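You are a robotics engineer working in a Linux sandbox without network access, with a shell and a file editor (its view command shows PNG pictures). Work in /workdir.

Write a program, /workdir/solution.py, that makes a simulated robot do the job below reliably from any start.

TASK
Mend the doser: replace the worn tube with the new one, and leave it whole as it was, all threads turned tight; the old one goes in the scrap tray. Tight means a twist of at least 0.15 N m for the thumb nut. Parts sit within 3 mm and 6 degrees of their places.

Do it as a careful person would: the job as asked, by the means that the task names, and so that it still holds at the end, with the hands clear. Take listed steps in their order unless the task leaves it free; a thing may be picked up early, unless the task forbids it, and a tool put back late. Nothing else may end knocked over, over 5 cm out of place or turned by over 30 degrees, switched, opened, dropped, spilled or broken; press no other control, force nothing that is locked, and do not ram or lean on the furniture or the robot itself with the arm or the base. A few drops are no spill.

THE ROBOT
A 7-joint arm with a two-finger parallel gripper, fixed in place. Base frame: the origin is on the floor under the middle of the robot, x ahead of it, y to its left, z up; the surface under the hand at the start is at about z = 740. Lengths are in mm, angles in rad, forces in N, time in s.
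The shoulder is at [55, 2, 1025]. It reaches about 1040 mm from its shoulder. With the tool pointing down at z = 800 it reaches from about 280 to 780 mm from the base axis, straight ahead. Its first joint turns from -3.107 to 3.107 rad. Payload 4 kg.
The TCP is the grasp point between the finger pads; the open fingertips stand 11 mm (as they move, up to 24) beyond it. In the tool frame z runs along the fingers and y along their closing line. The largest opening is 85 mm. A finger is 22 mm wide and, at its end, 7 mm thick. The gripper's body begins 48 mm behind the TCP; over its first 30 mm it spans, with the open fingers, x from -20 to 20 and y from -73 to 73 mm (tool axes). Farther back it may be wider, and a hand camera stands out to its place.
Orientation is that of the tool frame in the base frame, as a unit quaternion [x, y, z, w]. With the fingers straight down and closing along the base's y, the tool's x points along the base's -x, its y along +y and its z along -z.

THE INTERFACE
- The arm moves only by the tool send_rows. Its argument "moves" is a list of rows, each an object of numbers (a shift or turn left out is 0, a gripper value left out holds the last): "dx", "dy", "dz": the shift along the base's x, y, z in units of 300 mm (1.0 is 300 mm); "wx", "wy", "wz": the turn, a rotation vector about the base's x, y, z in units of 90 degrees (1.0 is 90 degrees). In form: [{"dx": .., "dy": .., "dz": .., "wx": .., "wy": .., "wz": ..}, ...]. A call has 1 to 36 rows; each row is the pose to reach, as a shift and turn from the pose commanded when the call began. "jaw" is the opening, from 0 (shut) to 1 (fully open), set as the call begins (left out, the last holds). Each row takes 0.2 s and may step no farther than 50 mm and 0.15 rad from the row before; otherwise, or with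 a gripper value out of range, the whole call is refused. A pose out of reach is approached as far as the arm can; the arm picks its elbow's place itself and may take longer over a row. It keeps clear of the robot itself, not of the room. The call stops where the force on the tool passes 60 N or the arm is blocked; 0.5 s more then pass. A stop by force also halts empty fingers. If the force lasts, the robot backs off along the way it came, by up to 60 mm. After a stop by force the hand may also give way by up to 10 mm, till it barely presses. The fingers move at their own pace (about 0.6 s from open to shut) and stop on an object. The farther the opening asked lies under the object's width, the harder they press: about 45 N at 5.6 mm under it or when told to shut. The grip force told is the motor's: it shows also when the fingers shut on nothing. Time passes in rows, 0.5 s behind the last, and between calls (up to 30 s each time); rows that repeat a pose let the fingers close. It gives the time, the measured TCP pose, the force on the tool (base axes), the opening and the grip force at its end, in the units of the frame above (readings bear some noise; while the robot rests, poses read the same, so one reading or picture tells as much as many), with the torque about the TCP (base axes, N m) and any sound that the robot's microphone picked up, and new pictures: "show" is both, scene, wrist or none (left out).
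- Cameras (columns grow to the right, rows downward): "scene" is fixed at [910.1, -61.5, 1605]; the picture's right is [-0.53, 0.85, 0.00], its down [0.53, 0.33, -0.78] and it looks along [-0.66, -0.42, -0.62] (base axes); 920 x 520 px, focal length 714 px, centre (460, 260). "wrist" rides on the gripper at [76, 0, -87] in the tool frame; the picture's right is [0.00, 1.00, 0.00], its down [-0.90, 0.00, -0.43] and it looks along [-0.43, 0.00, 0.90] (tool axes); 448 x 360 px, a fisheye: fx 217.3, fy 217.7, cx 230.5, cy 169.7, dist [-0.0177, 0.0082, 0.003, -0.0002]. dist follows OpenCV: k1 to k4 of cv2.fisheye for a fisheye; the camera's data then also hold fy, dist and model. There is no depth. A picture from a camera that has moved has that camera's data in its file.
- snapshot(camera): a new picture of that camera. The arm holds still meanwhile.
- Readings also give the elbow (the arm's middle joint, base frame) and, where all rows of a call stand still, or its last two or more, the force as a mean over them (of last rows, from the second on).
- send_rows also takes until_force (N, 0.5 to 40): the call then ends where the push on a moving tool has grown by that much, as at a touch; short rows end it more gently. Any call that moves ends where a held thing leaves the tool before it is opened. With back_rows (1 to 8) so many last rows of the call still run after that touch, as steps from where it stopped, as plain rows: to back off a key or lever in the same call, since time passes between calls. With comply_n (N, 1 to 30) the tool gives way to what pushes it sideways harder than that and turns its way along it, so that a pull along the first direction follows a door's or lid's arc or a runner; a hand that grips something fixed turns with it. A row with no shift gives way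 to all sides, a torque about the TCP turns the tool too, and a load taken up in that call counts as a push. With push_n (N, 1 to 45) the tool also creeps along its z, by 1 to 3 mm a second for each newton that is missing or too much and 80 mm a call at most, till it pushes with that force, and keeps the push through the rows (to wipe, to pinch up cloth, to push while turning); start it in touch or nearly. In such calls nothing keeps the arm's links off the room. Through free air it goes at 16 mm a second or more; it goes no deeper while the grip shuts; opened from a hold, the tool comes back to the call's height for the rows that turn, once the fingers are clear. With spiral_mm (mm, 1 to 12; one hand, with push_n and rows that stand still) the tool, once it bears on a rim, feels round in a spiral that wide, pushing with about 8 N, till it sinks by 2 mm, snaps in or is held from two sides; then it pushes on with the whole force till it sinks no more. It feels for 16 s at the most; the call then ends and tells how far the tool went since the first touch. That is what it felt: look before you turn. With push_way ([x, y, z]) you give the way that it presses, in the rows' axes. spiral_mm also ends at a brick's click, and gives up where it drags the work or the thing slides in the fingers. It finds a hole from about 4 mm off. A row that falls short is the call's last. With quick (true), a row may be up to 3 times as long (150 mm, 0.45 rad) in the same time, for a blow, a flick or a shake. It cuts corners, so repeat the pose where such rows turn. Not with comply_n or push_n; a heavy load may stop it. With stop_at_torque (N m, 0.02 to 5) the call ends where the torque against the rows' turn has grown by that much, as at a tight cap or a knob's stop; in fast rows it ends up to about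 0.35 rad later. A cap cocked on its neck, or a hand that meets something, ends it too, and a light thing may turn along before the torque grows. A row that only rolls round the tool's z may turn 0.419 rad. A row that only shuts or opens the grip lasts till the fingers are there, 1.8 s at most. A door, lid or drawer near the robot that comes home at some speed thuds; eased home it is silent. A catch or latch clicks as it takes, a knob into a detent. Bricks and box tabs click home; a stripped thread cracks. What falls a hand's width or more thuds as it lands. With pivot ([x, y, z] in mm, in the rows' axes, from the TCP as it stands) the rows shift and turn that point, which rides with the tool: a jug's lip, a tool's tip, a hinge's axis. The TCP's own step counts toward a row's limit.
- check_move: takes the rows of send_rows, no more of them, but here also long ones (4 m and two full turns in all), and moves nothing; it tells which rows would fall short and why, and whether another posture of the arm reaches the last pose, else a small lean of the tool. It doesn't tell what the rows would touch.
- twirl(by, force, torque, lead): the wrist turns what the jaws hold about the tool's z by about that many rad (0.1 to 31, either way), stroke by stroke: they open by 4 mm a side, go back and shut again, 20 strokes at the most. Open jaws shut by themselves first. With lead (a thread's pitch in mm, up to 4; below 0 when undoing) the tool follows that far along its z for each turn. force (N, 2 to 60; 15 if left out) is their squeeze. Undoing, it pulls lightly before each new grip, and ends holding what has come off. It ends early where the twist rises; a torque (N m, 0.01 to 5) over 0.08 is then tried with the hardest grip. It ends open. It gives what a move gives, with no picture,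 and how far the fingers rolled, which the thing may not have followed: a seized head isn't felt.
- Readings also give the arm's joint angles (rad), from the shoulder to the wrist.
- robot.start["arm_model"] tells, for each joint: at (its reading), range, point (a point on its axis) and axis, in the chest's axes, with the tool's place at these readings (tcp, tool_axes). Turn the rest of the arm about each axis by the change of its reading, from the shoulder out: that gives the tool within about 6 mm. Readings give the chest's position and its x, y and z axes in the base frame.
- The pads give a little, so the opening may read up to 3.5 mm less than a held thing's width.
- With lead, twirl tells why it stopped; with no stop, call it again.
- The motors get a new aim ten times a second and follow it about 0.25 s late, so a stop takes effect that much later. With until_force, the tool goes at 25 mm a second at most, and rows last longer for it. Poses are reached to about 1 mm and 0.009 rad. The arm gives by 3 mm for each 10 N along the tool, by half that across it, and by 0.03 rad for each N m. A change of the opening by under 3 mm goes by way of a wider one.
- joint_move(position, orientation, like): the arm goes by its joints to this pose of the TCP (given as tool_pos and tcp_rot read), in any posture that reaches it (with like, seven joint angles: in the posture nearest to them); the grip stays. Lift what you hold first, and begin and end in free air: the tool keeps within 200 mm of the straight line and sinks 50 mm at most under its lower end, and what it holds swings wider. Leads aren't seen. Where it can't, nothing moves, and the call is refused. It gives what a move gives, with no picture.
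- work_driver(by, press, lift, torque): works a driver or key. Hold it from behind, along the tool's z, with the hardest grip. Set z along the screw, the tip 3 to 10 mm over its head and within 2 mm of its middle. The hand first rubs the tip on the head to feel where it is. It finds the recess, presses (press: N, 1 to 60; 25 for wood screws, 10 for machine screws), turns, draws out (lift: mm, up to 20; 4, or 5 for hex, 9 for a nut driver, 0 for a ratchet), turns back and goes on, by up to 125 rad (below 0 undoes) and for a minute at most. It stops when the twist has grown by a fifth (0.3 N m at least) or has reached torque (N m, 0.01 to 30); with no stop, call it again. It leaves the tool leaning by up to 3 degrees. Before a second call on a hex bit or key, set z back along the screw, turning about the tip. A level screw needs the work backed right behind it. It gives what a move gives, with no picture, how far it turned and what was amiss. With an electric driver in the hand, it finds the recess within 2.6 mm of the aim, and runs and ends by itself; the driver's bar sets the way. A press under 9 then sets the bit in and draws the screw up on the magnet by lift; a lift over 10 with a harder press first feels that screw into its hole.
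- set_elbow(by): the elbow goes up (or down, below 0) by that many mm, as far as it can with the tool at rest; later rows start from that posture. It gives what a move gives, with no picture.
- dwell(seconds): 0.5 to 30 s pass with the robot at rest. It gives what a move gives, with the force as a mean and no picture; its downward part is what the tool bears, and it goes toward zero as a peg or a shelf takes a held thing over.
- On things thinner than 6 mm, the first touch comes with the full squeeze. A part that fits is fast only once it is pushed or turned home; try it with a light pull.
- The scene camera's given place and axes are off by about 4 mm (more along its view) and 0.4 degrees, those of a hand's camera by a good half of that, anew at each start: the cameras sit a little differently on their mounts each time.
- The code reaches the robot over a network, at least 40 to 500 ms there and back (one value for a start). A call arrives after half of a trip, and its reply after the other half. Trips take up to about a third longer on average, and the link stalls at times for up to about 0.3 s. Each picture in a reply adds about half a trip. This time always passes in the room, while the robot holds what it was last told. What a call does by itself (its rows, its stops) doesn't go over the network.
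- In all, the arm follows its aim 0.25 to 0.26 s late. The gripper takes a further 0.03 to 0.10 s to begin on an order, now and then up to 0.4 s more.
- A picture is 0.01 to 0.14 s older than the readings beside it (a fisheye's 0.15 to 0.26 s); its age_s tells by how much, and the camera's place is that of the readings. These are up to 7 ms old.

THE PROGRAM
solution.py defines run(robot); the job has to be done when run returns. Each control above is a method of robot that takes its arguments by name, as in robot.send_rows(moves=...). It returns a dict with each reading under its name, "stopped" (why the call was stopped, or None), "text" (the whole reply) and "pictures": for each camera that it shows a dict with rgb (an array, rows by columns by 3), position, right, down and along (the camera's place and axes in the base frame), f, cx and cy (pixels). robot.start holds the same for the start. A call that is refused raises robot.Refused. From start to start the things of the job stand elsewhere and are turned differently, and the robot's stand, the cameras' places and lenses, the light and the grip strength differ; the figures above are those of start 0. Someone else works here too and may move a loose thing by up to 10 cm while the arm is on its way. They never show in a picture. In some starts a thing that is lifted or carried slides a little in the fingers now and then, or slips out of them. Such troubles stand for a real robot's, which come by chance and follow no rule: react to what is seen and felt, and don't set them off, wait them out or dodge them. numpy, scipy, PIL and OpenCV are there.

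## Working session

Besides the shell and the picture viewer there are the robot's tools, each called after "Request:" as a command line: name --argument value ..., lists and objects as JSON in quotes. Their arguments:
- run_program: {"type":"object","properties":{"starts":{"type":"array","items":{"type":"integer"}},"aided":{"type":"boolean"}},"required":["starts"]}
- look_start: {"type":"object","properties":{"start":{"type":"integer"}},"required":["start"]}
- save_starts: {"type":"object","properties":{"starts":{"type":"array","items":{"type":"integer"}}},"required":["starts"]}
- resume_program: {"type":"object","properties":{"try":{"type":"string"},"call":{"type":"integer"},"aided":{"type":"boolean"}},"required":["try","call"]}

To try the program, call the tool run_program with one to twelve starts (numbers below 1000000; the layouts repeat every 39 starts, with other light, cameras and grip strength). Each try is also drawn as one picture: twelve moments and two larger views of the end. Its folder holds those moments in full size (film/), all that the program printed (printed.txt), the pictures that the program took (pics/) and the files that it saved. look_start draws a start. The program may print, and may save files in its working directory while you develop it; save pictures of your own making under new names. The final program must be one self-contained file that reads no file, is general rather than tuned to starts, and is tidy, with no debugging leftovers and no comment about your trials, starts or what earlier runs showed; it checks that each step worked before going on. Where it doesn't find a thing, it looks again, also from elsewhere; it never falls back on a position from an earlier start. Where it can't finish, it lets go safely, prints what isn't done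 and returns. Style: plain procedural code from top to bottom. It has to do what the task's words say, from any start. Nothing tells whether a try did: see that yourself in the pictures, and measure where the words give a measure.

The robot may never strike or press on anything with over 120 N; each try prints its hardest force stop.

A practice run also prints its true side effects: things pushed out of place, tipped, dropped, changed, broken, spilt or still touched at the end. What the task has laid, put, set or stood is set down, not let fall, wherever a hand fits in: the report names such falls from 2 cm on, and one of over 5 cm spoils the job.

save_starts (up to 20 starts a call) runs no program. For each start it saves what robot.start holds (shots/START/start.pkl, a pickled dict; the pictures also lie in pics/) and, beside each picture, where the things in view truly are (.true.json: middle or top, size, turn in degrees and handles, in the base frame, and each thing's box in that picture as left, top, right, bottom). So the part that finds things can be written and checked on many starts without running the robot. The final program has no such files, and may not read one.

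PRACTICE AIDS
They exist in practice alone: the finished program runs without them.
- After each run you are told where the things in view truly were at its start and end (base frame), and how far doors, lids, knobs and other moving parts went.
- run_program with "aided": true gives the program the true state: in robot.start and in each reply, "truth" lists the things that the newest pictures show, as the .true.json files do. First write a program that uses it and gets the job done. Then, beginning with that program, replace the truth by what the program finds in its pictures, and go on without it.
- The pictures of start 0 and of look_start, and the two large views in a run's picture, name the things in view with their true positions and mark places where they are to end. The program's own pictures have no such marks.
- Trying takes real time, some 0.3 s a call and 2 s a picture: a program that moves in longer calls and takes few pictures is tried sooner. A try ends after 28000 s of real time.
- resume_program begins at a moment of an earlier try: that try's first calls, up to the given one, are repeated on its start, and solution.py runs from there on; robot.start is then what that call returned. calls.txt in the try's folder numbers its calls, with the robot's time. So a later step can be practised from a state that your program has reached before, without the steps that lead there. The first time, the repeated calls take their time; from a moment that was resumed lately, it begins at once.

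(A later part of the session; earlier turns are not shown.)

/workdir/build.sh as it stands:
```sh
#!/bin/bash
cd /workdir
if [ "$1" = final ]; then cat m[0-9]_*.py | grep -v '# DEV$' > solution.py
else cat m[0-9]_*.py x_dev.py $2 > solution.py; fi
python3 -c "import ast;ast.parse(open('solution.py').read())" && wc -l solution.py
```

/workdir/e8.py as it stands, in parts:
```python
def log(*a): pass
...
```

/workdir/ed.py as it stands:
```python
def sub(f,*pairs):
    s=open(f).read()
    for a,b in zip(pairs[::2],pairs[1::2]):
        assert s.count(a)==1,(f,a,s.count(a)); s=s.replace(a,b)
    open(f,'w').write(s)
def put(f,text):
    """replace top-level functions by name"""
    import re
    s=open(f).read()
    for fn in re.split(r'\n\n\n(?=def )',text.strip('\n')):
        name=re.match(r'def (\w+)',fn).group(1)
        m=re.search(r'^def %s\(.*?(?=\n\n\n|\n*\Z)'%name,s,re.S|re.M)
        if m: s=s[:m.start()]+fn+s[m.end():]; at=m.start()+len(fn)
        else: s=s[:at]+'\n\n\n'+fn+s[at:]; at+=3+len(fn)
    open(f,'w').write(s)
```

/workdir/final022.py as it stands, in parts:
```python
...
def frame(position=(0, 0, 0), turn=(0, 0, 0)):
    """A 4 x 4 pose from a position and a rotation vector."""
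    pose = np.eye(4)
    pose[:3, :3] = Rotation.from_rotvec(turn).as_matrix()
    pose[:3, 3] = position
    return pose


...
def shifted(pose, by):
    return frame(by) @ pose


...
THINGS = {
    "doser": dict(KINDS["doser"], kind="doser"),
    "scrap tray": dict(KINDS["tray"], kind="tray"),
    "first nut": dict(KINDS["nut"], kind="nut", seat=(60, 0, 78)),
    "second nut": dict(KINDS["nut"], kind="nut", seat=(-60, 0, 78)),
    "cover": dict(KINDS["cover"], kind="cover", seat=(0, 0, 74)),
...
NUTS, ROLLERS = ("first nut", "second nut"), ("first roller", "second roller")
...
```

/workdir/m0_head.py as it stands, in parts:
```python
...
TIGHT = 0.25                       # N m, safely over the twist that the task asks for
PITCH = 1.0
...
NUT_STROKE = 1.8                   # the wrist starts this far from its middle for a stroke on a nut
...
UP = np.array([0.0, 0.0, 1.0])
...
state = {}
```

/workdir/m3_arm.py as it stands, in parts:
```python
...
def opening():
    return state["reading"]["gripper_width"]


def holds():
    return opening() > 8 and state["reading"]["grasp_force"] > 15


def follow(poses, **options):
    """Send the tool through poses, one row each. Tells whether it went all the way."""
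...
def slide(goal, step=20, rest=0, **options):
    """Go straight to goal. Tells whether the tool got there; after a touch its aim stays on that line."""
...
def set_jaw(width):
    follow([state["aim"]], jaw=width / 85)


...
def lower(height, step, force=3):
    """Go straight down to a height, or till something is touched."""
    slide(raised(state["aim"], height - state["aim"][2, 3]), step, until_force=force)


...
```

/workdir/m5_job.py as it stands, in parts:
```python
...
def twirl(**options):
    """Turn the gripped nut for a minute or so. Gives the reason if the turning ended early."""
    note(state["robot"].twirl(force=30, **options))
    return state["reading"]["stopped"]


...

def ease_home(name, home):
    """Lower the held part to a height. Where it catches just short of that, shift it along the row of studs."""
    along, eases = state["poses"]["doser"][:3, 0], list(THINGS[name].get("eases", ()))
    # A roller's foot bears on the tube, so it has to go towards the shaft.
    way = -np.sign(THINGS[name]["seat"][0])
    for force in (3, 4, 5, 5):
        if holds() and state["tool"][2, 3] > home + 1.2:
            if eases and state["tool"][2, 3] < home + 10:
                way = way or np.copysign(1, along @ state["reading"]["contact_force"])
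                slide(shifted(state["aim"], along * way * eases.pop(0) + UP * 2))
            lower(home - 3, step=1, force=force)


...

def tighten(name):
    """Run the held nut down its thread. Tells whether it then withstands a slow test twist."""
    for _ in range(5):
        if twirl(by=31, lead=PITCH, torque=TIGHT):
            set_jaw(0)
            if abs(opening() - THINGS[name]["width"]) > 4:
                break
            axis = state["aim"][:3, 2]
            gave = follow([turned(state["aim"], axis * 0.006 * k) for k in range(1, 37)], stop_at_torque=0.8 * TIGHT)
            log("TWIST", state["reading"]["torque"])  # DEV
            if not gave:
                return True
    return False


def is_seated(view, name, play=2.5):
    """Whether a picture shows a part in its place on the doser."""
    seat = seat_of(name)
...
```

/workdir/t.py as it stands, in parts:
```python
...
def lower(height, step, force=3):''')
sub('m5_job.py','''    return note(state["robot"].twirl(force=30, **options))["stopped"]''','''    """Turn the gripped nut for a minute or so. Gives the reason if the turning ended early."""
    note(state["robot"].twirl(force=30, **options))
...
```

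```bash
cd /workdir && cat m2_cam.py m4_find.py
```

```text
# ---------------------------------------------------------------- pictures


def fingertip(opening):
    """How far the fingertips stand beyond the TCP."""
    return np.interp(opening, (0, 25, 40, 60, 85), (24.2, 23.7, 22.4, 19.0, 11.0))


def camera_pose(view, mount=None):
    """Where a picture was taken from, with the hand camera's mounting error taken out."""
    if view["opening"] is None:
        return view["given"]
    mount = state["mount"] if mount is None else mount
    return view["given"] @ frame(mount[:3], mount[3:])


def project(view, points, mount=None):
    camera = camera_pose(view, mount)
    v = (points - camera[:3, 3]) @ camera[:3, :3]
    if view.get("model") == "fisheye":
        radius = np.hypot(v[..., 0], v[..., 1]) + 1e-9
        angle = np.arctan2(radius, v[..., 2])
        scale = angle * np.polyval([*view["dist"][::-1], 1], angle ** 2) / radius
    else:
        scale = 1 / np.maximum(v[..., 2], 1)
    return np.stack([view["cx"] + view["f"] * scale * v[..., 0],
                     view["cy"] + view.get("fy", view["f"]) * scale * v[..., 1]], -1) - 0.5


def sample(image, pixels, how=cv2.INTER_LINEAR):
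    return cv2.remap(image, np.clip(pixels, -9, 9999).astype(np.float32), None, how)


def finger_blocks(opening):
    """The corners of the gripper's convex pieces, in the tool frame."""
    half, tip = opening / 2, fingertip(opening)
    pieces = [[(11, half, tip), (11, half + 7.5, tip), (11, half, tip - 38), (11, half + 7.5, tip - 38)],
              [(8, half + 7, tip - 2), (8, half + 14, tip - 4), (8, half + 16, tip - 38), (8, half + 7, tip - 38)],
              [(19, half - 1, tip - 39), (15, half + 32, tip - 34), (20, 5, -58), (20, 73, -48)],
              [(38, 0, -60), (38, 70, -60), (38, 0, -85), (38, 70, -85), (0, 0, -48), (0, 70, -48)]]
    return [np.array([(sx * x, sy * y, z) for x, y, z in piece for sx in (1, -1)], float)
            for piece in pieces for sy in (1, -1)]


def given_pose(picture):
    return np.vstack([np.column_stack([picture[k] for k in ("right", "down", "along", "position")]), (0, 0, 0, 1)])


def make_view(picture, tool=None, opening=None):
    """A picture with its pose, its tones and a mask of the pixels that show the room."""
    view = dict(picture, tool=tool, opening=opening, given=given_pose(picture))
    view["colour"] = np.asarray(picture["rgb"], np.float32)
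    clear = np.zeros(view["colour"].shape[:2], np.uint8)
    clear[2:-2, 2:-2] = 1
    if opening is not None:
        rows, columns = np.indices(clear.shape)
        clear[np.hypot(columns - view["cx"], rows - view["cy"]) > 1.05 * view["f"]] = 0
        clear[rows > view["cy"] + 0.58 * view["f"]] = 0
        for block in finger_blocks(opening):
            hull = cv2.convexHull(np.round(project(view, place(tool, block))).astype(np.int32))
            cv2.fillConvexPoly(clear, hull, 0)
        margin = 5 if state["mount"].any() else 17
        clear = cv2.erode(clear, np.ones((margin, margin), np.uint8))
    view["clear"] = clear
    smooth = cv2.GaussianBlur(view["colour"], (0, 0), 0.8) + 8
    red, green, blue = np.log(smooth).transpose(2, 0, 1)
    tone = np.dstack([red - green, green - blue, green])
    warm = (clear > 0) & (red > green) & (red - green < 0.4) & (red - blue > 0.12) & (green > np.log(80))
    tone -= np.median(tone[warm], axis=0) if warm.sum() > 2000 else WOOD_TONE
    # Where red is overexposed, only the yellowness tells orange from wood.
    tone[..., 0] = np.where(smooth[..., 0] > 250, tone[..., :2].max(2), tone[..., 0])
    view["tone"] = tone
    return view


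def tone_at(view, points):
    """Redness, yellowness and brightness at some points, as logs relative to the table's wood."""
    pixels = project(view, points)[None]
    seen = sample(view["clear"], pixels, cv2.INTER_NEAREST)[0] > 0
    return np.median(sample(view["tone"], pixels)[0][seen], axis=0) if seen.any() else np.full(3, np.nan)


def match_edges(view, shape, pose, reach, mount):
    """For each visible edge point, the strongest change of colour within reach pixels across it."""
    eye = place(np.linalg.inv(pose), camera_pose(view, mount)[:3, 3])
    points, tangent, _ = visible_edges(shape, eye)
    pixels = project(view, place(pose, points), mount)
    along = unit(project(view, place(pose, points + 0.1 * tangent), mount) - pixels)
    across = along[:, ::-1] * (1, -1)
    steps = np.arange(-reach - 1.5, reach + 1.6, 0.5)
    lines = pixels[:, None] + across[:, None] * steps[:, None]
    colours = sum(sample(view["colour"], lines + along[:, None] * k, cv2.INTER_CUBIC) for k in (-1, 0, 1)) / 3
    slope = np.linalg.norm(colours[:, 2:] - colours[:, :-2], axis=2)
    before, middle, after = slope[:, :-2], slope[:, 1:-1], slope[:, 2:]
    clear = sample(view["clear"], lines[:, 2:-2], cv2.INTER_NEAREST) > 0
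    peaks = middle * ((middle >= before) & (middle > after) & (middle > 5) & clear)
    best = (np.arange(len(points)), np.argmax(peaks * np.exp(-(steps[2:-2] / reach) ** 2), axis=1))
    bend = np.minimum(before[best] - 2 * middle[best] + after[best], -1e-6)
    offset = steps[2:-2][best[1]] + np.clip(0.25 * (before[best] - after[best]) / bend, -0.5, 0.5)
    keep = clear[:, clear.shape[1] // 2]
    weight = np.minimum(peaks[best] / 20, 1)
    return points[keep], (pixels + across * offset[:, None])[keep], across[keep], weight[keep]


def fit(views, shape, guess, freedom, reaches=(5, 3, 2, 2), calibrate=False):
    """Move a shape from guess till its edges lie on the pictures' edges.

    freedom holds the expected errors of the guess (three shifts and three turns).
    With calibrate the hand camera's mount is fitted too. Gives the pose and the share of edges found.
    """
    scale = np.array([*freedom, *(MOUNT_ERROR if calibrate else np.zeros(6))])
    values = np.concatenate([np.zeros(6), state["mount"]])
    free = np.flatnonzero(scale)

    def posed(v):
        return shifted(turned(guess, v[3:6]), v[:3])

    def misses(v):
        pose = posed(v)
        return np.concatenate([((project(view, place(pose, points), v[6:]) - found) * across).sum(1)
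                               for view, (points, found, across, _) in zip(views, matches)])

    for reach in reaches:
        matches = [match_edges(view, shape, posed(values), reach, values[6:]) for view in views]
        strength = np.concatenate([match[3] for match in matches])
        if len(strength) < 12:
            return guess, 0.0
        for _ in range(3):
            miss = misses(values)
            slopes = np.stack([(misses(values + 0.01 * scale * (np.arange(12) == k)) - miss) / 0.01
                               for k in free], 1)
            weighted = slopes.T * strength / (1 + (miss / (0.25 * reach)) ** 2)
            values[free] -= scale[free] * np.linalg.solve(weighted @ slopes + np.eye(len(free)),
                                                          weighted @ miss + values[free] / scale[free])
    if calibrate:
        state["mount"] = values[6:]
    return posed(values), np.mean((np.abs(misses(values)) < 0.8) & (strength > 0))


def level_grid(centre, radius, cell, height):
    steps = np.arange(-radius, radius + cell / 2, cell)
    x, y = np.meshgrid(centre[0] + steps, centre[1] + steps)
    return np.dstack([x, y, np.full_like(x, height)])


def candidates(view, shape, centre, radius, yaws, count=4):
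    """Level poses round centre at which the shape's upper edges agree best with the picture's edges."""
    cell = np.clip(np.linalg.norm(camera_pose(view)[:3, 3] - centre) / view["f"] * 1.5, 1.5, 3.0)
    samples = shape["samples"]
    half = int(np.hypot(samples[:, 0], samples[:, 1]).max() / cell) + 3
    layers = []
    for top in np.unique(samples[:, 5]):
        grid = level_grid(centre, radius + half * cell, cell, centre[2] + top)
        pixels = project(view, grid)
        flat = sample(view["colour"], pixels)
        dx, dy = cv2.Sobel(flat, -1, 1, 0, scale=1 / 8), cv2.Sobel(flat, -1, 0, 1, scale=1 / 8)
        tensor = cv2.GaussianBlur(np.dstack([(dx * dx - dy * dy).sum(2), 2 * (dx * dy).sum(2),
                                             (dx * dx + dy * dy).sum(2)]), (0, 0), 0.8)
        clear = sample(view["clear"], pixels, cv2.INTER_NEAREST)[..., None]
        layers.append((samples[samples[:, 5] == top], clear * tensor[..., :2] / (tensor[..., 2:] + 60)))
    best, best_yaw = -np.inf, 0.0
    for yaw in yaws:
        score = 0
        for part, edges in layers:
            normal = (part[:, 2] + 1j * part[:, 3]) * np.exp(1j * yaw)
            point = ((part[:, 0] + 1j * part[:, 1]) * np.exp(1j * yaw) + normal * part[:, 6]) / cell
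            template = np.zeros((2 * half + 1, 2 * half + 1, 2), np.float32)
            np.add.at(template, (np.round(point.imag + half).astype(int), np.round(point.real + half).astype(int)),
                      np.stack([(normal ** 2).real, (normal ** 2).imag], 1))
            score = score + cv2.matchTemplate(edges, template, cv2.TM_CCORR) / len(samples)
        best_yaw, best = np.where(score > best, yaw, best_yaw), np.maximum(best, score)
    rows, columns = np.nonzero((best == ndimage.maximum_filter(best, 9)) & (best > 0.1))
    order = np.argsort(-best[rows, columns])[:count]
    state["scores"] = best[rows, columns][order]  # DEV
    return [level((*grid[r + half, c + half, :2], centre[2]), best_yaw[r, c])
            for r, c in zip(rows[order], columns[order])]


# ---------------------------------------------------------------- finding things


def look(camera="wrist"):
    """Take a picture. The hand camera's place tells the tool's pose more finely than the readings do."""
    picture = state["robot"].snapshot(camera=camera)["pictures"][camera]
    if camera == "scene":
        return make_view(picture)
    state["pictures"] += 1
    measured = np.linalg.inv(given_pose(picture)) @ state["tool"]
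    state["tool in camera"] = between(state.get("tool in camera", measured), measured, 1 / state["pictures"])
    tool = given_pose(picture) @ state["tool in camera"]
    log("     aim", (state["aim"] - tool)[:3, 3].round(1), (1000 * turn_between(tool, state["aim"])).round())  # DEV
    state["aim"] = shifted(state["aim"], np.clip((tool - state["aim"])[:3, 3], -1.5, 1.5) * 0.6)
    return make_view(picture, tool, opening())


def has_colour(view, name, pose, slack=0.0):
    low, high = THINGS[name]["colour"] + np.outer((-slack, slack), (1, 0.3, 3))
    tone = tone_at(view, place(pose, THINGS[name]["spots"]))
    return np.all((tone > low) & (tone < high))


def colour_mask(view, name):
    low, high = THINGS[name]["colour"]
    return view["clear"] * np.all((view["tone"] > low) & (view["tone"] < high), axis=2)


def confirm(views, name, guess, freedom=None, reaches=(5, 3, 2, 2)):
    """The thing's pose close to guess and the share of its edges that show; no share if its colour is wrong."""
    may_lean = THINGS[name]["kind"] == "tube" or name == "cover" and name in state["strayed"]
    pose = None
    if freedom is None and may_lean and camera_pose(views[0])[2, 3] < LOOKOUT:
        pose, share = fit(views, shape_of(name), guess, (4, 4, 3, 0.02, 0.02, 0.1), reaches)
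    if pose is None or underside(name, pose) < TABLE - 1.5:
        pose, share = fit(views, shape_of(name), guess, freedom or (4, 4, 0, 0, 0, 0.1), reaches)
    trace_fit(views, name, guess, pose, share)  # DEV
    # A single picture may be badly exposed, so it gets some slack.
    return pose, share * any(has_colour(view, name, pose, 0.08 * (len(views) == 1)) for view in views)


def likeliest(results):
    return max(results, key=lambda result: result[1], default=(None, 0))


def tray_in(view, centre, radius):
    """The scrap tray's pose from the patch of its colour, or None unless all its sides show."""
    mask = colour_mask(view, "scrap tray")
    grids = [level_grid(centre, radius + 120, 2, TABLE + height) for height in (2, 24)]
    patch = np.minimum(*(sample(mask, project(view, grid), cv2.INTER_NEAREST) for grid in grids))
    for operation, size in ((cv2.MORPH_OPEN, 3), (cv2.MORPH_CLOSE, 15)):
        patch = cv2.morphologyEx(patch, operation, np.ones((size, size), np.uint8))
    for outline in cv2.findContours(patch, cv2.RETR_EXTERNAL, cv2.CHAIN_APPROX_SIMPLE)[0]:
        middle, sides, angle = cv2.minAreaRect(outline * 2)
        if np.abs(np.sort(sides) - np.ptp(corners("scrap tray")[:, :2], axis=0)).max() < 10:
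            return level(on_table(grids[0][0, 0, :2] + middle), np.radians(angle + 90 * (sides[0] > sides[1])))
    return None


def search(view, name, centre, radius):
    """The pose of a large thing that lies level within radius of centre, or None."""
    if name == "scrap tray":
        pose = tray_in(view, centre, radius)
    else:
        yaws = np.radians(np.arange(0, 180 if name == "cover" else 360, 6))
        pose, share = likeliest(confirm([view], name, guess)
                                for guess in candidates(view, shape_of(name), centre, radius, yaws, 12)
                                if has_colour(view, name, guess) and within_table(guess))
        pose = pose if share > (0.66 if THINGS[name]["kind"] == "tube" else 0.45) else None
    reversible = pose is not None and name in ("cover", "scrap tray")
    return turned(pose, UP * np.pi) if reversible and pose[:3, 0] @ state["poses"].get(name, pose)[:3, 0] < 0 else pose


def on_table(point):
    return np.array([point[0], point[1], TABLE])


def scene_middle(view):
    return view["position"] + view["along"] * (TABLE - view["position"][2]) / view["along"][2]


def abreast(point, distance):
    """A point, and one to each side of it as seen from the robot."""
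    return point + np.outer((0, distance, -distance), np.cross(UP, heading(bearing(point))))


def survey(point):
    """Three pictures from high above a point, with the hand camera turned to all sides."""
    if not state["held"]:
        set_jaw(85)
    out = bearing(point)
    distance = np.clip(np.linalg.norm((point - state["shoulder"])[:2]), 380, 570)
    position = on_table(state["shoulder"]) + heading(out) * distance + UP * (LOOKOUT - TABLE)
    side = 1.75 if state["reading"]["joint angles"][6] > 0 else -1.75
    views = []
    for turn in (side, 0, -side):
        travel(downward(position, out + turn), LOOKOUT - 20)
        views.append(look())
    return views


def search_table(name, views=()):
    """Look for a large thing on the whole table: in these pictures, with the scene camera, then from several places."""
    scene = look("scene")
    middle = scene_middle(scene)
    for attempt, centre in enumerate([middle, *abreast(middle, 280)]):
        for view in survey(centre) + [look("scene")] if attempt else [*views, scene]:
            if (pose := search(view, name, centre, 600)) is not None:
                return pose
    raise RuntimeError(f"the {name} is nowhere to be seen")


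def calibrate():
    """Find the doser, and with it the hand camera's true mount, from all round. Gives the pictures."""
    doser = search_table("doser")
    for _ in range(3):
< truncated lines 295-304 >
...    near.append(look())
        shape = shape_of("doser")
        doser, _ = fit(high + near, shape, doser, (5, 5, 0, 0, 0, 0.1), (10, 8, 6, 4, 3, 2, 2), calibrate=True)
        shares = [fit([view], shape, doser, (0.1, 0.1, 0, 0, 0, 0), (2,))[1] for view in high + near]
        log("calibrated", state["mount"].round(4), np.round(shares, 2))  # DEV
        if min(shares[3:]) > 0.5 and np.median(shares[:3]) > 0.4:
            state["poses"]["doser"] = doser
            return high + near
        state["mount"] = np.zeros(6)
    raise RuntimeError("the pictures of the doser do not agree")


def refind(view, name, known):
    """The pose of the doser or a part at or round its known pose, or None."""
    enough, sure = (0.45, 0.5) if name == "doser" else (0.5 if name in (*state["strayed"], "worn tube") else 0.62, 0.82)
    results = [confirm([view], name, known)]
    if results[0][1] < sure:
        results += [confirm([view], name, shifted(known, heading(way) * 4 + UP * lift))
                    for way in range(6) for lift in ((0, 4) if THINGS[name]["kind"] == "tube" else (0,))]
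    if likeliest(results)[1] < sure and name not in (*ROUND, "cover"):
        if (pose := search(view, name, known[:3, 3], 150)) is not None:
            results.append(confirm([view], name, pose))
    pose, share = likeliest(results)
    return pose if share > enough else None


def see(view, name):
    """Update a thing's pose from a picture; it may have been moved. Tells whether it shows."""
    known = state["poses"][name]
    pose = search(view, name, known[:3, 3], 150) if name == "scrap tray" else refind(view, name, known)
    if pose is not None:
        state["poses"][name] = pose
    return pose is not None


def seat_of(name):
    return state["poses"]["doser"] @ frame(THINGS[name]["seat"])


def side_views(name, point):
    """Two near pictures of a place, from the sides where the hand has most room and a free view."""
    def hindrance(tool):
        sight = np.linspace(point + UP * 10, (tool @ np.linalg.inv(state["tool in camera"]))[:3, 3], 40)
        return tool[2, 3] + 3 * overlap(known, sight).max()

    known = skyline(name, 12, clutter=False)
    tools = [clear_above(name, downward((*point[:2], CARRY + 20) + heading(yaw) * 20, yaw))
             for yaw in bearing(point) + np.linspace(-2.1, 2.1, 4)]
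    views = []
    for tool in sorted(tools, key=hindrance)[:2]:
        travel(tool, CARRY if views else LOOKOUT - 20)
        views.append(look())
    return views


def patches(views, name):
    """Places on the table or the doser where the pictures agree on a patch of a part's colour, each with a score."""
    masks = [view["clear"] + colour_mask(view, name) for view in views]
    known, found = skyline(name, 4, clutter=False), []
    for floor, radius in ((0, 540), (50, 75), (70, 75), (78, 75)):
        grid = level_grid(state["poses"]["doser"][:3, 3], radius, 3, TABLE + floor + 12)
        seen = np.array([sample(mask, project(view, grid), cv2.INTER_NEAREST) for view, mask in zip(views, masks)])
        hits = (seen == 2).sum(0)
        agreed = (hits >= 2) * (hits / np.maximum((seen > 0).sum(0), 1)) ** 2
        score = ndimage.gaussian_filter(agreed, 2) - ndimage.gaussian_filter(agreed, 7)
        for cell in zip(*np.nonzero((score == ndimage.maximum_filter(score, 7)) & (score > 0.2))):
            spot = level(grid[cell] - UP * 12)
            if within_table(spot) and not overlap(known, grid[cell][None]).any():
                clutter = clutter_at(spot)
                doubt = (150 + gap(spot, state["poses"][name])) * (1 + 0.3 * (clutter > 0) + (clutter > 30))
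                found.append((spot[:3, 3], score[cell] / doubt))
    log("patches", len(found), [(round(150 * float(s), 2), p.round().tolist()) for p, s in sorted(found, key=lambda r: -r[1])[:3]])  # DEV
    return sorted(found, key=lambda result: -result[1])


def best_stance(views, name, point):
    """How a round part lies near a point: upright, on its head, on its side or askew. Gives its pose and a score."""
    points = [near for near, _ in patches(views, name) if np.linalg.norm(near[:2] - point[:2]) < 25]
    known, core = skyline(name, 0, clutter=False), corners(name) * 0.6 + UP * 5
    pegs = [raised(seat_of(twin), THREAD * (name in NUTS)) for twin in (NUTS if name in NUTS else ROLLERS)
            if twin not in state["fitted"] and gap(seat_of(twin), level(point)) < 30]
    results = [confirm(views, name, raised(peg, lift), (1, 1, 3, 0.05, 0.05, 0)) for peg in pegs for lift in (0, 4)]
    if likeliest(results)[1] > 0.62:
        return likeliest(results)[0], 1
    for start in points[:3] + [point]:
        tilts, freedom = [THINGS[name]["lying"]], (4, 4, 1, 0.02, 0.02, 0.3)
        if gap(level(start), state["poses"]["doser"]) < 100:
            tilts, freedom = tilts + [0.7, 2.3], (4, 4, 6, 0.1, 0.1, 0.3)
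        elif clutter_at(level(start)):
            freedom = (4, 4, 4, 0.05, 0.05, 0.3)
        for tilt, way in [(0, 0), (np.pi, 0), *itertools.product(tilts, np.radians(np.arange(0, 360, 30)))]:
            pose, share = confirm(views, name, stood(name, start, tilt, way), freedom, (7, 5, 3, 2, 2))
            sunk = np.mean(overlap(known, place(pose, core)) > 0) + 0.1 * max(TABLE - 1 - underside(name, pose), 0)
            # Seen from above, an upright part has the fewest edges, so its share comes cheapest.
            results.append((pose, share - 0.5 * sunk - 0.06 * (tilt_of(pose) < 0.6)))
    return likeliest(results)


def find_round(name, centres):
    """The pose of a stray nut or roller, or None. The longer the search lasts, the poorer a view of it will do."""
    def visits(point, radius):
        return sum(np.linalg.norm(point - old) < radius for old in visited)

    visited, results = [], []
    for centre, enough in zip(centres, (0.62, 0.56, 0.5)):
        found = patches(survey(centre) + [look("scene")], name)
        for _ in range(6):
            point, _ = likeliest((point, score * 0.6 ** visits(point, 110)) for point, score in found
                                 if not visits(point, 12))
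            if point is not None and likeliest(results)[1] < 0.68:
                visited.append(point)
                results.append(best_stance(side_views(name, point), name, point))
        if likeliest(results)[1] > enough:
            return likeliest(results)[0]
    return None


def flat_guesses(views, name, centre):
    """Poses at which the cover or a tube may lie near centre, the plain ones first."""
    leans = [np.zeros(3)] + [heading(way) * tilt for tilt in (0.3, 0.6) for way in np.radians(np.arange(0, 360, 45))]
    middles = centre + np.outer((20, 50, 80), UP)
    yield seat_of(name)
    for view in views:
        if (pose := search(view, name, centre, 260)) is not None:
            yield pose
    if name == "cover":
        # The clear plate barely shows against the doser, but its knob does.
        shape = solid(*KNOB)
        knob, _ = likeliest(fit(views, shape, guess, (5, 5, 15, 0, 0, 0), (9, 5, 3, 2, 2)) for middle in middles
                            for view in views for guess in candidates(view, shape, middle, 200, [0], 12)
                            if has_colour(view, name, guess))
        for lean, yaw in itertools.product(leans * (knob is not None), np.radians(np.arange(-90, 90, 12))):
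            yield turned(turned(knob, UP * (yaw_of(state["poses"][name]) + yaw)), lean, place(knob, UP * 20))
    for lean, middle in itertools.product(leans, middles):
        leant = dict(views[1], given=turned(views[1]["given"], -lean, middle))
        if (pose := search(leant, name, middle, 110)) is not None:
            yield turned(pose, lean, middle)


def find_flat(views, name, centre):
    """The pose of the cover or a tube near centre: on the table, in its seat or leaning on something; or None."""
    known, samples = skyline(name, 0, clutter=False), shape_of(name)["samples"]
    waist = np.column_stack([samples[:, :2], samples[:, 4:6].mean(1)])
    results = []
    for guess in flat_guesses(views, name, centre):
        pose, share = confirm(views, name, guess, (5, 5, 10, 0.15, 0.15, 0.1), (9, 6, 4, 3, 2, 2))
        sunk = np.mean(overlap(known, place(pose, waist)) > 3)
        results.append((pose, share - sunk - 0.3 * (clutter_at(pose) > 200)))
        if results[-1][1] > 0.74:
            break
    pose, share = likeliest(results)
    log("   FLAT %.2f" % share, pose[:3, 3].round(), "tilt %.0f" % np.degrees(tilt_of(pose)), _true(name, pose))  # DEV
    return pose if share > 0.57 else None


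def find_level(views, name, centre):
    """The pose of the doser or the scrap tray near centre, or None."""
    poses = [pose for view in views if (pose := search(view, name, centre, 260)) is not None]
    return likeliest(confirm(views, name, pose) if name == "doser" else (pose, 1) for pose in poses)[0]


def find_again(name):
    """Look from above for a thing that is not where it was: round that place first, then to both sides."""
    last = on_table(state["poses"][name][:3, 3])
    centres = abreast(last, 220)
    pose = find_round(name, centres) if name in ROUND else None
    for centre in centres:
        if pose is None and name not in ROUND:
            pose = (find_flat if "seat" in THINGS[name] else find_level)(survey(centre), name, last)
    if pose is None and name in (*ROUND, "cover"):
        raise RuntimeError(f"the {name} is nowhere to be seen")
    state["poses"][name] = search_table(name) if pose is None else pose
    state["strayed"].add(name)


# ---------------------------------------------------------------- room on the table


def surfaces(view):
    """For each pixel: 0 where the room is hidden, 1 for wood, 2 for a tray's strong colour and 3 for the rest."""
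    red, yellow, bright = view["tone"].transpose(2, 0, 1)
    wood = (np.abs(red) < 0.1) & (np.abs(yellow) < 0.13) & (red + yellow > -0.15) & (bright > -0.6)
    tray = (red > 0.3) | (red + yellow < -0.9)
    red, green, blue = cv2.GaussianBlur(view["colour"], (0, 0), 0.8).transpose(2, 0, 1)
    overexposed_wood = (red > 245) & (green > 215) & (green > blue + 10)
    return view["clear"] * np.select([wood | overexposed_wood, tray], [1, 2], 3).astype(np.uint8)


def map_table(views, scenes):
    """Keep the table's outline and, for a grid round the doser, the rough height of things and the bare room."""
    doser = state["poses"]["doser"]
    for height in (0, 30, 60, 95):
        grid = level_grid(doser[:3, 3], 540, 6, TABLE + height)
        seen = np.array([sample(surfaces(view), project(view, grid), cv2.INTER_NEAREST) for view in views + scenes])
        wood, tray, rest = ((seen[:len(views)] == kind).sum(0) for kind in (1, 2, 3))
        if height == 0:
            covered = np.where(wood + tray + rest, wood <= tray + rest, (seen != 1).all(0))
            heights, on_tray = 4.0 * covered, tray > wood + rest
        else:
            heights[(rest >= 2) & (wood + tray == 0) & ~on_tray] = height + 10
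    state["room"] = ndimage.distance_transform_edt(np.pad(heights == 0, 1))[1:-1, 1:-1] * 6
    heights[(np.abs(place(np.linalg.inv(doser), grid)[..., :2] + (0, 9)) < (97, 90)).all(2)] = 0
    heights[covered & (ndimage.uniform_filter(1.0 * (covered & (heights > 100)), 13) > 0.25)] = LOOKOUT - TABLE - 30
    state["grid"], state["heights"] = grid[..., :2], ndimage.maximum_filter(heights, 3)
    state["table"] = cv2.convexHull(state["grid"][state["room"] > 12].astype(np.float32))


def clutter_at(pose):
    cell = (pose[:2, 3] - state["grid"][0, 0]) / 6
    return sample(state["heights"], cell[None, None], cv2.INTER_NEAREST)[0, 0]


def within_table(pose):
    return "table" not in state or cv2.pointPolygonTest(state["table"], tuple(pose[:2, 3]), True) > -25


def skyline(but, margin, clutter=True):
    """The top of all that stands on the table but one part, widened by a margin, in cells of 2 mm."""
    grid = level_grid(state["grid"].mean((0, 1)), 540, 2, TABLE)
    tops = TABLE + clutter * state["heights"].repeat(3, 0).repeat(3, 1)[1:-1, 1:-1]
    for name, pose in state["poses"].items():
        if name not in (but, *state["fitted"]):
            cells = cells_of(place(np.linalg.inv(pose), grid))
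            tops = np.maximum(tops, pose[2, 3] + shape_of(name, whole=True)["tops"][cells])
    return ndimage.maximum_filter(tops, margin + 1)


def hand_points(width):
    """Points all over the gripper and its camera, in the tool frame."""
    blocks = finger_blocks(width) + [np.array([(x, y, z) for x in xs for y in (-15, 15) for z in (-80, -115)])
                                     for xs in ((40, 96), (-62, -38))]
    shares = np.linspace(0, 0.5, 4)[:, None, None, None]
    points = [(block[:, None] * shares + block * (1 - shares)).reshape(-1, 3) for block in blocks]
    return np.unique(np.round(np.vstack(points) / 2), axis=0) * 2


def overlap(tops, points):
    """How deep each of these points lies under a skyline."""
    cells = np.clip(np.round((points[:, :2] - state["grid"][0, 0]) / 2).astype(int), 0, len(tops) - 1)
    return np.maximum(tops[cells[:, 1], cells[:, 0]] - points[:, 2], 0)


def clear_above(name, tool):
    """A tool pose over a part, raised till the hand clears all other things."""
    return raised(tool, overlap(skyline(name, 10) + 8, place(reachable(tool), hand_points(opening()))).max())


def footprint(name, pose):
    """The middle and radius of a circle round a thing."""
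    middle, radius = cv2.minEnclosingCircle(place(pose, corners(name))[:, :2].astype(np.float32))
    return np.array(middle), radius


def free_spots(name, least=-20):
    """Bare places with room for a part and for the hand, the best and nearest to the doser first."""
    grid, middle = state["grid"], state["grid"].mean((0, 1))
    size = footprint(name, np.eye(4))[1]
    spare = state["room"] - max(size + 10, 62)
    circles = [footprint(other, pose) for other, pose in state["poses"].items() if other != name]
    if name != "cover" and "cover" in state["fitted"]:
        circles += [footprint("cover", level(kept)) for kept in free_spots("cover")[:1]]
    for centre, radius in circles + state["taken"]:
        spare = np.minimum(spare, np.linalg.norm(grid - centre, axis=2) - radius - size - 20)
    spare = np.minimum(spare, np.linalg.norm(grid - state["poses"]["doser"][:2, 3], axis=2) - 140)
    distance = np.linalg.norm(grid - state["shoulder"][:2], axis=2)
    spare[(distance < 340) | (distance > state["span"] - 38)] = -np.inf
    for share in np.linspace(0.4, 1, 13):
        cells = np.round((grid - middle) * share / 6).astype(int) + len(grid) // 2
        spare -= 10 * (state["heights"][cells[..., 1], cells[..., 0]] > 60)
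    merit = np.minimum(spare, 25) + 3 * np.minimum(spare, 0) - 0.15 * np.linalg.norm(grid - middle, axis=2)
    log("spot", name, grid.reshape(-1, 2)[merit.argmax()].round(), "spare", round(spare.flat[merit.argmax()]))  # DEV
    return [on_table(spot) for spot in grid[spare > least][np.argsort(-merit[spare > least])]]
```

```bash
cd /workdir && cp m5_job.py bak/m5_job_031.py && python3 - <<'E'
from ed import *
put('m5_job.py', '''def ease_home(name, home):
    """Lower the held part to a height. Where it catches just short of that, shift it along the row of studs."""
    along, eases = state["poses"]["doser"][:3, 0], list(THINGS[name].get("eases", ()))
    # A roller's foot bears on the tube, so it always gets one shift towards the shaft.
    way = -np.sign(THINGS[name]["seat"][0])
    for attempt, force in enumerate((3, 4, 5, 5)):
        if holds() and (state["tool"][2, 3] > home + 1.2 or name in ROLLERS and attempt == 1):
            if eases and state["tool"][2, 3] < home + 10:
                way = way or np.copysign(1, along @ state["reading"]["contact_force"])
                slide(shifted(state["aim"], along * way * eases.pop(0) + UP * 2))
            lower(home - 3, step=1, force=force)
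''')
put('m5_job.py', '''def tighten(name):
    """Run the held nut down its thread. Tells whether it then withstands a slow test twist."""
    def stroke(angle, **options):
        return follow([state["aim"] @ frame(turn=UP * part) for part in np.linspace(0, angle, 36)], **options)

    # The first stroke presses, so that the thread takes before the fingers open.
    stroke(2 * NUT_STROKE, push_n=4)
    for _ in range(5):
        if twirl(by=31, lead=PITCH, torque=TIGHT):
            set_jaw(0)
            if abs(opening() - THINGS[name]["width"]) > 4:
                break
            if not stroke(0.22, stop_at_torque=0.8 * TIGHT):
                log("TWIST", state["reading"]["torque"])  # DEV
                return True
    return False
''')
E
grep -n "torque" runs/030*/*/log.txt 2>/dev/null | head -5; ls runs | tail -5; grep -h "tighten" runs/030*/log.txt runs/030*/*/log.txt 2>/dev/null | head -12 | cut -c1-260
```

```text
030_start423
030_start428
030_start449
030_start462
031_start384
218 install/tighten/twirl t918 [77.3, -507.7, 848.6] F [0 0 0] w 37.2 q3 1.1 q7 -2.9  ['fingers rolled: 17.977', 'strokes: 6']
219 install/tighten/twirl t990 [77.5, -507.2, 847.4] F [0 0 1] w 37.2 q3 1.2 q7 -2.9  ['fingers rolled: 15.708', 'strokes: 6']
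220 install/tighten/twirl t1029 [77.0, -507.7, 847.0] F [0 0 0] w 37.2 q3 0.6 q7 -0.8 the twist at the wrist rose to the torque asked for ['fingers rolled: 4.712', 'strokes: 4']
221 install/tighten/set_jaw t1030 [77.0, -507.6, 847.1] F [0 0 2] w 23.8 q3 0.6 q7 -0.8  
222 install/tighten t1032 [77.0, -507.6, 847.1] F [ 0 -1  0] w 23.8 q3 0.6 q7 -0.8 stopped in row 3: the torque grew by the amount asked; the commanded pose is now the measured one 
238 install/tighten/twirl t1122 [131.9, -615.0, 848.0] F [0 1 0] w 37.1 q3 0.9 q7 -2.8  ['fingers rolled: 17.628', 'strokes: 6']
239 install/tighten/twirl t1182 [131.9, -615.7, 846.6] F [ 0  0 -1] w 36.4 q3 0.9 q7 -2.8  ['fingers rolled: 12.566', 'strokes: 5']
240 install/tighten/twirl t1233 [131.7, -615.5, 845.5] F [1 0 0] w 36.4 q3 0.4 q7 -0.6 the twist at the wrist rose to the torque asked for ['fingers rolled: 7.854', 'strokes: 5']
241 install/tighten/set_jaw t1234 [131.7, -615.6, 845.6] F [1 0 1] w 24.1 q3 0.4 q7 -0.6  
242 install/tighten t1236 [131.8, -615.6, 845.6] F [0 0 0] w 24.1 q3 0.4 q7 -0.6 stopped in row 4: the torque grew by the amount asked; the commanded pose is now the measured one 
248 install/tighten/twirl t965 [272.8, -489.6, 847.2] F [ 0  1 -1] w 36.1 q3 1.0 q7 -2.8  ['fingers rolled: 17.802', 'strokes: 6']
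249 install/tighten/twirl t1024 [273.0, -490.4, 844.7] F [0 0 0] w 36.7 q3 1.1 q7 -2.8  ['fingers rolled: 12.566', 'strokes: 5']
```

```bash
cd /workdir && python3 - <<'E'
from ed import *
put('m5_job.py', '''def tighten(name):
    """Run the held nut down its thread. Tells whether it then withstands a slow test twist."""
    def stroke(angle, **options):
        follow([state["aim"] @ frame(turn=UP * angle * k / 36) for k in range(1, 37)], **options)
        return state["reading"]["stopped"] or ""

    # The first stroke presses, so that the thread takes before the fingers open.
    stroke(2 * NUT_STROKE, push_n=4)
    for _ in range(5):
        if twirl(by=31, lead=PITCH, torque=TIGHT):
            set_jaw(0)
            if abs(opening() - THINGS[name]["width"]) > 4:
                break
            if "torque" in stroke(0.22, stop_at_torque=0.8 * TIGHT):
                return True
    return False
''')
E
./build.sh dev; python3 -c "print([(s,s%39) for s in (488,501,473,504,527,540)])"
```

```text
1537 solution.py
[(488, 20), (501, 33), (473, 5), (504, 36), (527, 20), (540, 33)]
```

Request:
run_program --starts '[488,501,473,504,527,540]' --aided true

```text
start 488: the program ran to its end; ended at 1237 s after 231 calls; force stops 0; side effects: none; picture: runs/032_start488/film.png
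truly, at the start (base frame, mm): doser middle [29.0, -700.0, 784.0], turned -169.0 degrees; new tube middle [-195.0, -573.0, 754.0], turned -29.0 degrees; rotor middle [30.0, -709.0, 800.0], turned -169.0 degrees; pump cover middle [30.0, -709.0, 826.0], turned -169.0 degrees; roller middle [51.0, -705.0, 802.0], turned -169.0 degrees; roller middle [10.0, -713.0, 802.0], turned -169.0 degrees; thumb nut middle [89.0, -698.0, 827.0], turned -169.0 degrees; thumb nut middle [-29.0, -720.0, 827.0], turned -169.0 degrees; worn tube middle [27.0, -692.0, 800.0], turned -169.0 degrees; scrap top [275.0, -586.0, 744.0], turned 176.0 degrees
truly, at the end (base frame, mm): doser middle [27.0, -699.0, 784.0], turned -171.0 degrees; new tube middle [26.0, -691.0, 800.0], turned -171.0 degrees; rotor middle [28.0, -708.0, 800.0], turned -168.0 degrees; pump cover middle [28.0, -707.0, 826.0], turned -170.0 degrees; roller middle [49.0, -704.0, 802.0], turned -169.0 degrees; roller middle [8.0, -712.0, 802.0], turned -164.0 degrees; thumb nut middle [88.0, -698.0, 827.0], turned -176.0 degrees; thumb nut middle [-31.0, -718.0, 827.0], turned -158.0 degrees; worn tube middle [276.0, -582.0, 754.0], turned -4.0 degrees; scrap top [275.0, -586.0, 744.0], turned 176.0 degrees; doser leaflet middle [50.0, -900.0, 873.0], turned -180.0 degrees; scrap tray middle [275.0, -586.0, 752.0], turned 176.0 degrees; blue spares tray middle [-193.0, -582.0, 744.0], turned -166.0 degrees

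start 501: the program ran to its end; ended at 1211 s after 235 calls; force stops 0; side effects: none; picture: runs/032_start501/film.png
truly, at the start (base frame, mm): doser middle [447.0, -572.0, 784.0], turned -170.0 degrees; new tube middle [241.0, -685.0, 754.0], turned -159.0 degrees; rotor middle [448.0, -581.0, 800.0], turned -170.0 degrees; pump cover middle [448.0, -581.0, 826.0], turned -170.0 degrees; roller middle [469.0, -577.0, 802.0], turned -170.0 degrees; roller middle [428.0, -584.0, 802.0], turned -170.0 degrees; thumb nut middle [507.0, -570.0, 827.0], turned -170.0 degrees; thumb nut middle [389.0, -591.0, 827.0], turned -170.0 degrees; worn tube middle [445.0, -564.0, 800.0], turned -170.0 degrees; scrap top [538.0, -350.0, 744.0], turned -146.0 degrees; scrap tray middle [538.0, -350.0, 752.0], turned -146.0 degrees; pump barrel middle [148.0, -361.0, 791.0], turned -128.0 degrees
truly, at the end (base frame, mm): doser middle [447.0, -572.0, 784.0], turned -169.0 degrees; new tube middle [445.0, -564.0, 800.0], turned -170.0 degrees; rotor middle [448.0, -581.0, 800.0], turned -171.0 degrees; pump cover middle [448.0, -581.0, 826.0], turned -170.0 degrees; roller middle [469.0, -578.0, 802.0], turned 179.0 degrees; roller middle [428.0, -584.0, 802.0], turned -171.0 degrees; thumb nut middle [508.0, -569.0, 827.0], turned -168.0 degrees; thumb nut middle [390.0, -592.0, 827.0], turned 178.0 degrees; worn tube middle [540.0, -352.0, 754.0], turned -145.0 degrees; scrap top [538.0, -350.0, 744.0], turned -146.0 degrees; doser leaflet middle [646.0, -705.0, 873.0], turned -137.0 degrees; scrap tray middle [538.0, -350.0, 752.0], turned -146.0 degrees; blue spares tray middle [241.0, -684.0, 744.0], turned -159.0 degrees

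start 473: the program ran to its end; ended at 1355 s after 319 calls; force stops 0; side effects: none; picture: runs/032_start473/film.png
truly, at the start (base frame, mm): doser middle [444.0, -33.0, 784.0], turned -72.0 degrees; new tube middle [579.0, -349.0, 753.0], turned 163.0 degrees; rotor middle [452.0, -30.0, 800.0], turned -72.0 degrees; pump cover middle [452.0, -30.0, 826.0], turned -72.0 degrees; roller middle [446.0, -10.0, 802.0], turned -72.0 degrees; roller middle [459.0, -50.0, 802.0], turned -72.0 degrees; thumb nut middle [434.0, 27.0, 827.0], turned -72.0 degrees; thumb nut middle [471.0, -87.0, 827.0], turned -72.0 degrees; worn tube middle [436.0, -35.0, 800.0], turned -72.0 degrees; scrap top [593.0, 187.0, 744.0], turned -99.0 degrees; pump barrel middle [310.0, -100.0, 791.0], turned -83.0 degrees; scrap tray middle [593.0, 187.0, 752.0], turned -99.0 degrees
truly, at the end (base frame, mm): doser middle [444.0, -32.0, 784.0], turned -73.0 degrees; new tube middle [436.0, -34.0, 800.0], turned -72.0 degrees; rotor middle [453.0, -29.0, 800.0], turned -72.0 degrees; pump cover middle [453.0, -30.0, 826.0], turned -73.0 degrees; roller middle [446.0, -10.0, 802.0], turned 53.0 degrees; roller middle [459.0, -49.0, 802.0], turned -72.0 degrees; thumb nut middle [435.0, 28.0, 827.0], turned -75.0 degrees; thumb nut middle [471.0, -86.0, 827.0], turned -81.0 degrees; worn tube middle [594.0, 188.0, 754.0], turned 81.0 degrees; scrap top [593.0, 187.0, 744.0], turned -99.0 degrees; pump barrel middle [310.0, -100.0, 791.0], turned -83.0 degrees; scrap tray middle [593.0, 187.0, 752.0], turned -99.0 degrees; pump spring middle [350.0, -300.0, 758.0], turned -78.0 degrees; blue spares tray middle [628.0, -235.0, 744.0], turned -102.0 degrees

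start 504: the program ran to its end; ended at 1272 s after 258 calls; force stops 0; side effects: none; picture: runs/032_start504/film.png
truly, at the start (base frame, mm): doser middle [478.0, -518.0, 784.0], turned -174.0 degrees; new tube middle [295.0, -622.0, 754.0], turned -75.0 degrees; rotor middle [479.0, -527.0, 800.0], turned -174.0 degrees; pump cover middle [479.0, -527.0, 826.0], turned -174.0 degrees; roller middle [499.0, -524.0, 802.0], turned -174.0 degrees; roller middle [458.0, -529.0, 802.0], turned -174.0 degrees; thumb nut middle [538.0, -520.0, 827.0], turned -174.0 degrees; thumb nut middle [419.0, -533.0, 827.0], turned -174.0 degrees; worn tube middle [477.0, -510.0, 800.0], turned -174.0 degrees; scrap top [595.0, -339.0, 744.0], turned -139.0 degrees; pump barrel middle [148.0, -361.0, 791.0], turned -128.0 degrees; blue spares tray middle [274.0, -616.0, 744.0], turned -140.0 degrees; pump spring middle [35.0, -530.0, 758.0], turned -123.0 degrees; scrap tray middle [595.0, -339.0, 752.0], turned -139.0 degrees
truly, at the end (base frame, mm): doser middle [478.0, -517.0, 784.0], turned -173.0 degrees; new tube middle [477.0, -510.0, 800.0], turned -174.0 degrees; rotor middle [478.0, -526.0, 800.0], turned -173.0 degrees; pump cover middle [478.0, -526.0, 826.0], turned -173.0 degrees; roller middle [499.0, -524.0, 802.0], turned -172.0 degrees; roller middle [458.0, -528.0, 802.0], turned -171.0 degrees; thumb nut middle [538.0, -519.0, 827.0], turned -166.0 degrees; thumb nut middle [419.0, -533.0, 827.0], turned -178.0 degrees; worn tube middle [594.0, -340.0, 754.0], turned -139.0 degrees; scrap top [595.0, -339.0, 744.0], turned -139.0 degrees; doser leaflet middle [636.0, -707.0, 873.0], turned -135.0 degrees; scrap tray middle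 [595.0, -339.0, 752.0], turned -139.0 degrees; blue spares tray middle [275.0, -616.0, 744.0], turned -140.0 degrees

start 527: the program ran to its end; ended at 1165 s after 243 calls; force stops 0; side effects: none; picture: runs/032_start527/film.png
truly, at the start (base frame, mm): doser middle [29.0, -700.0, 784.0], turned -169.0 degrees; new tube middle [-195.0, -573.0, 754.0], turned -29.0 degrees; rotor middle [30.0, -709.0, 800.0], turned -169.0 degrees; pump cover middle [30.0, -709.0, 826.0], turned -169.0 degrees; roller middle [51.0, -705.0, 802.0], turned -169.0 degrees; roller middle [10.0, -713.0, 802.0], turned -169.0 degrees; thumb nut middle [89.0, -698.0, 827.0], turned -169.0 degrees; thumb nut middle [-29.0, -720.0, 827.0], turned -169.0 degrees; worn tube middle [27.0, -692.0, 800.0], turned -169.0 degrees; scrap top [275.0, -586.0, 744.0], turned 176.0 degrees; pump barrel middle [-50.0, -310.0, 791.0], turned -173.0 degrees; blue spares tray middle [-193.0, -582.0, 744.0], turned -166.0 degrees; pump spring middle [-250.0, -350.0, 758.0], turned -168.0 degrees; scrap tray middle [275.0, -586.0, 752.0], turned 176.0 degrees
truly, at the end (base frame, mm): doser middle [28.0, -700.0, 784.0], turned -170.0 degrees; new tube middle [26.0, -692.0, 800.0], turned -170.0 degrees; pump cover middle [30.0, -709.0, 826.0], turned -170.0 degrees; roller middle [50.0, -705.0, 802.0], turned -168.0 degrees; roller middle [9.0, -712.0, 802.0], turned -165.0 degrees; thumb nut middle [89.0, -698.0, 827.0], turned -174.0 degrees; thumb nut middle [-29.0, -719.0, 827.0], turned -156.0 degrees; worn tube middle [276.0, -586.0, 754.0], turned -3.0 degrees; scrap top [275.0, -586.0, 744.0], turned 176.0 degrees; doser leaflet middle [50.0, -900.0, 873.0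], turned -180.0 degrees; scrap tray middle [275.0, -586.0, 752.0], turned 176.0 degrees; blue spares tray middle [-193.0, -582.0, 744.0], turned -166.0 degrees

start 540: the program ran to its end; ended at 1192 s after 246 calls; force stops 0; side effects: none; picture: runs/032_start540/film.png
truly, at the start (base frame, mm): doser middle [447.0, -572.0, 784.0], turned -170.0 degrees; new tube middle [241.0, -685.0, 754.0], turned -159.0 degrees; rotor middle [448.0, -581.0, 800.0], turned -170.0 degrees; pump cover middle [448.0, -581.0, 826.0], turned -170.0 degrees; roller middle [469.0, -577.0, 802.0], turned -170.0 degrees; roller middle [428.0, -584.0, 802.0], turned -170.0 degrees; thumb nut middle [507.0, -570.0, 827.0], turned -170.0 degrees; thumb nut middle [389.0, -591.0, 827.0], turned -170.0 degrees; worn tube middle [445.0, -564.0, 800.0], turned -170.0 degrees; scrap top [538.0, -350.0, 744.0], turned -146.0 degrees; pump barrel middle [148.0, -361.0, 791.0], turned -128.0 degrees; scrap tray middle [538.0, -350.0, 752.0], turned -146.0 degrees
truly, at the end (base frame, mm): doser middle [449.0, -569.0, 784.0], turned -168.0 degrees; new tube middle [447.0, -561.0, 800.0], turned -168.0 degrees; rotor middle [450.0, -578.0, 800.0], turned -168.0 degrees; pump cover middle [450.0, -578.0, 826.0], turned -168.0 degrees; roller middle [470.0, -573.0, 802.0], turned -169.0 degrees; roller middle [430.0, -582.0, 802.0], turned -167.0 degrees; thumb nut middle [509.0, -565.0, 827.0], turned -168.0 degrees; thumb nut middle [392.0, -591.0, 827.0], turned 179.0 degrees; worn tube middle [538.0, -352.0, 754.0], turned -146.0 degrees; scrap top [538.0, -350.0, 744.0], turned -146.0 degrees; doser leaflet middle [646.0, -705.0, 873.0], turned -137.0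 degrees; scrap tray middle [538.0, -350.0, 752.0], turned -146.0 degrees; blue spares tray middle [241.0, -684.0, 744.0], turned -159.0 degrees
```

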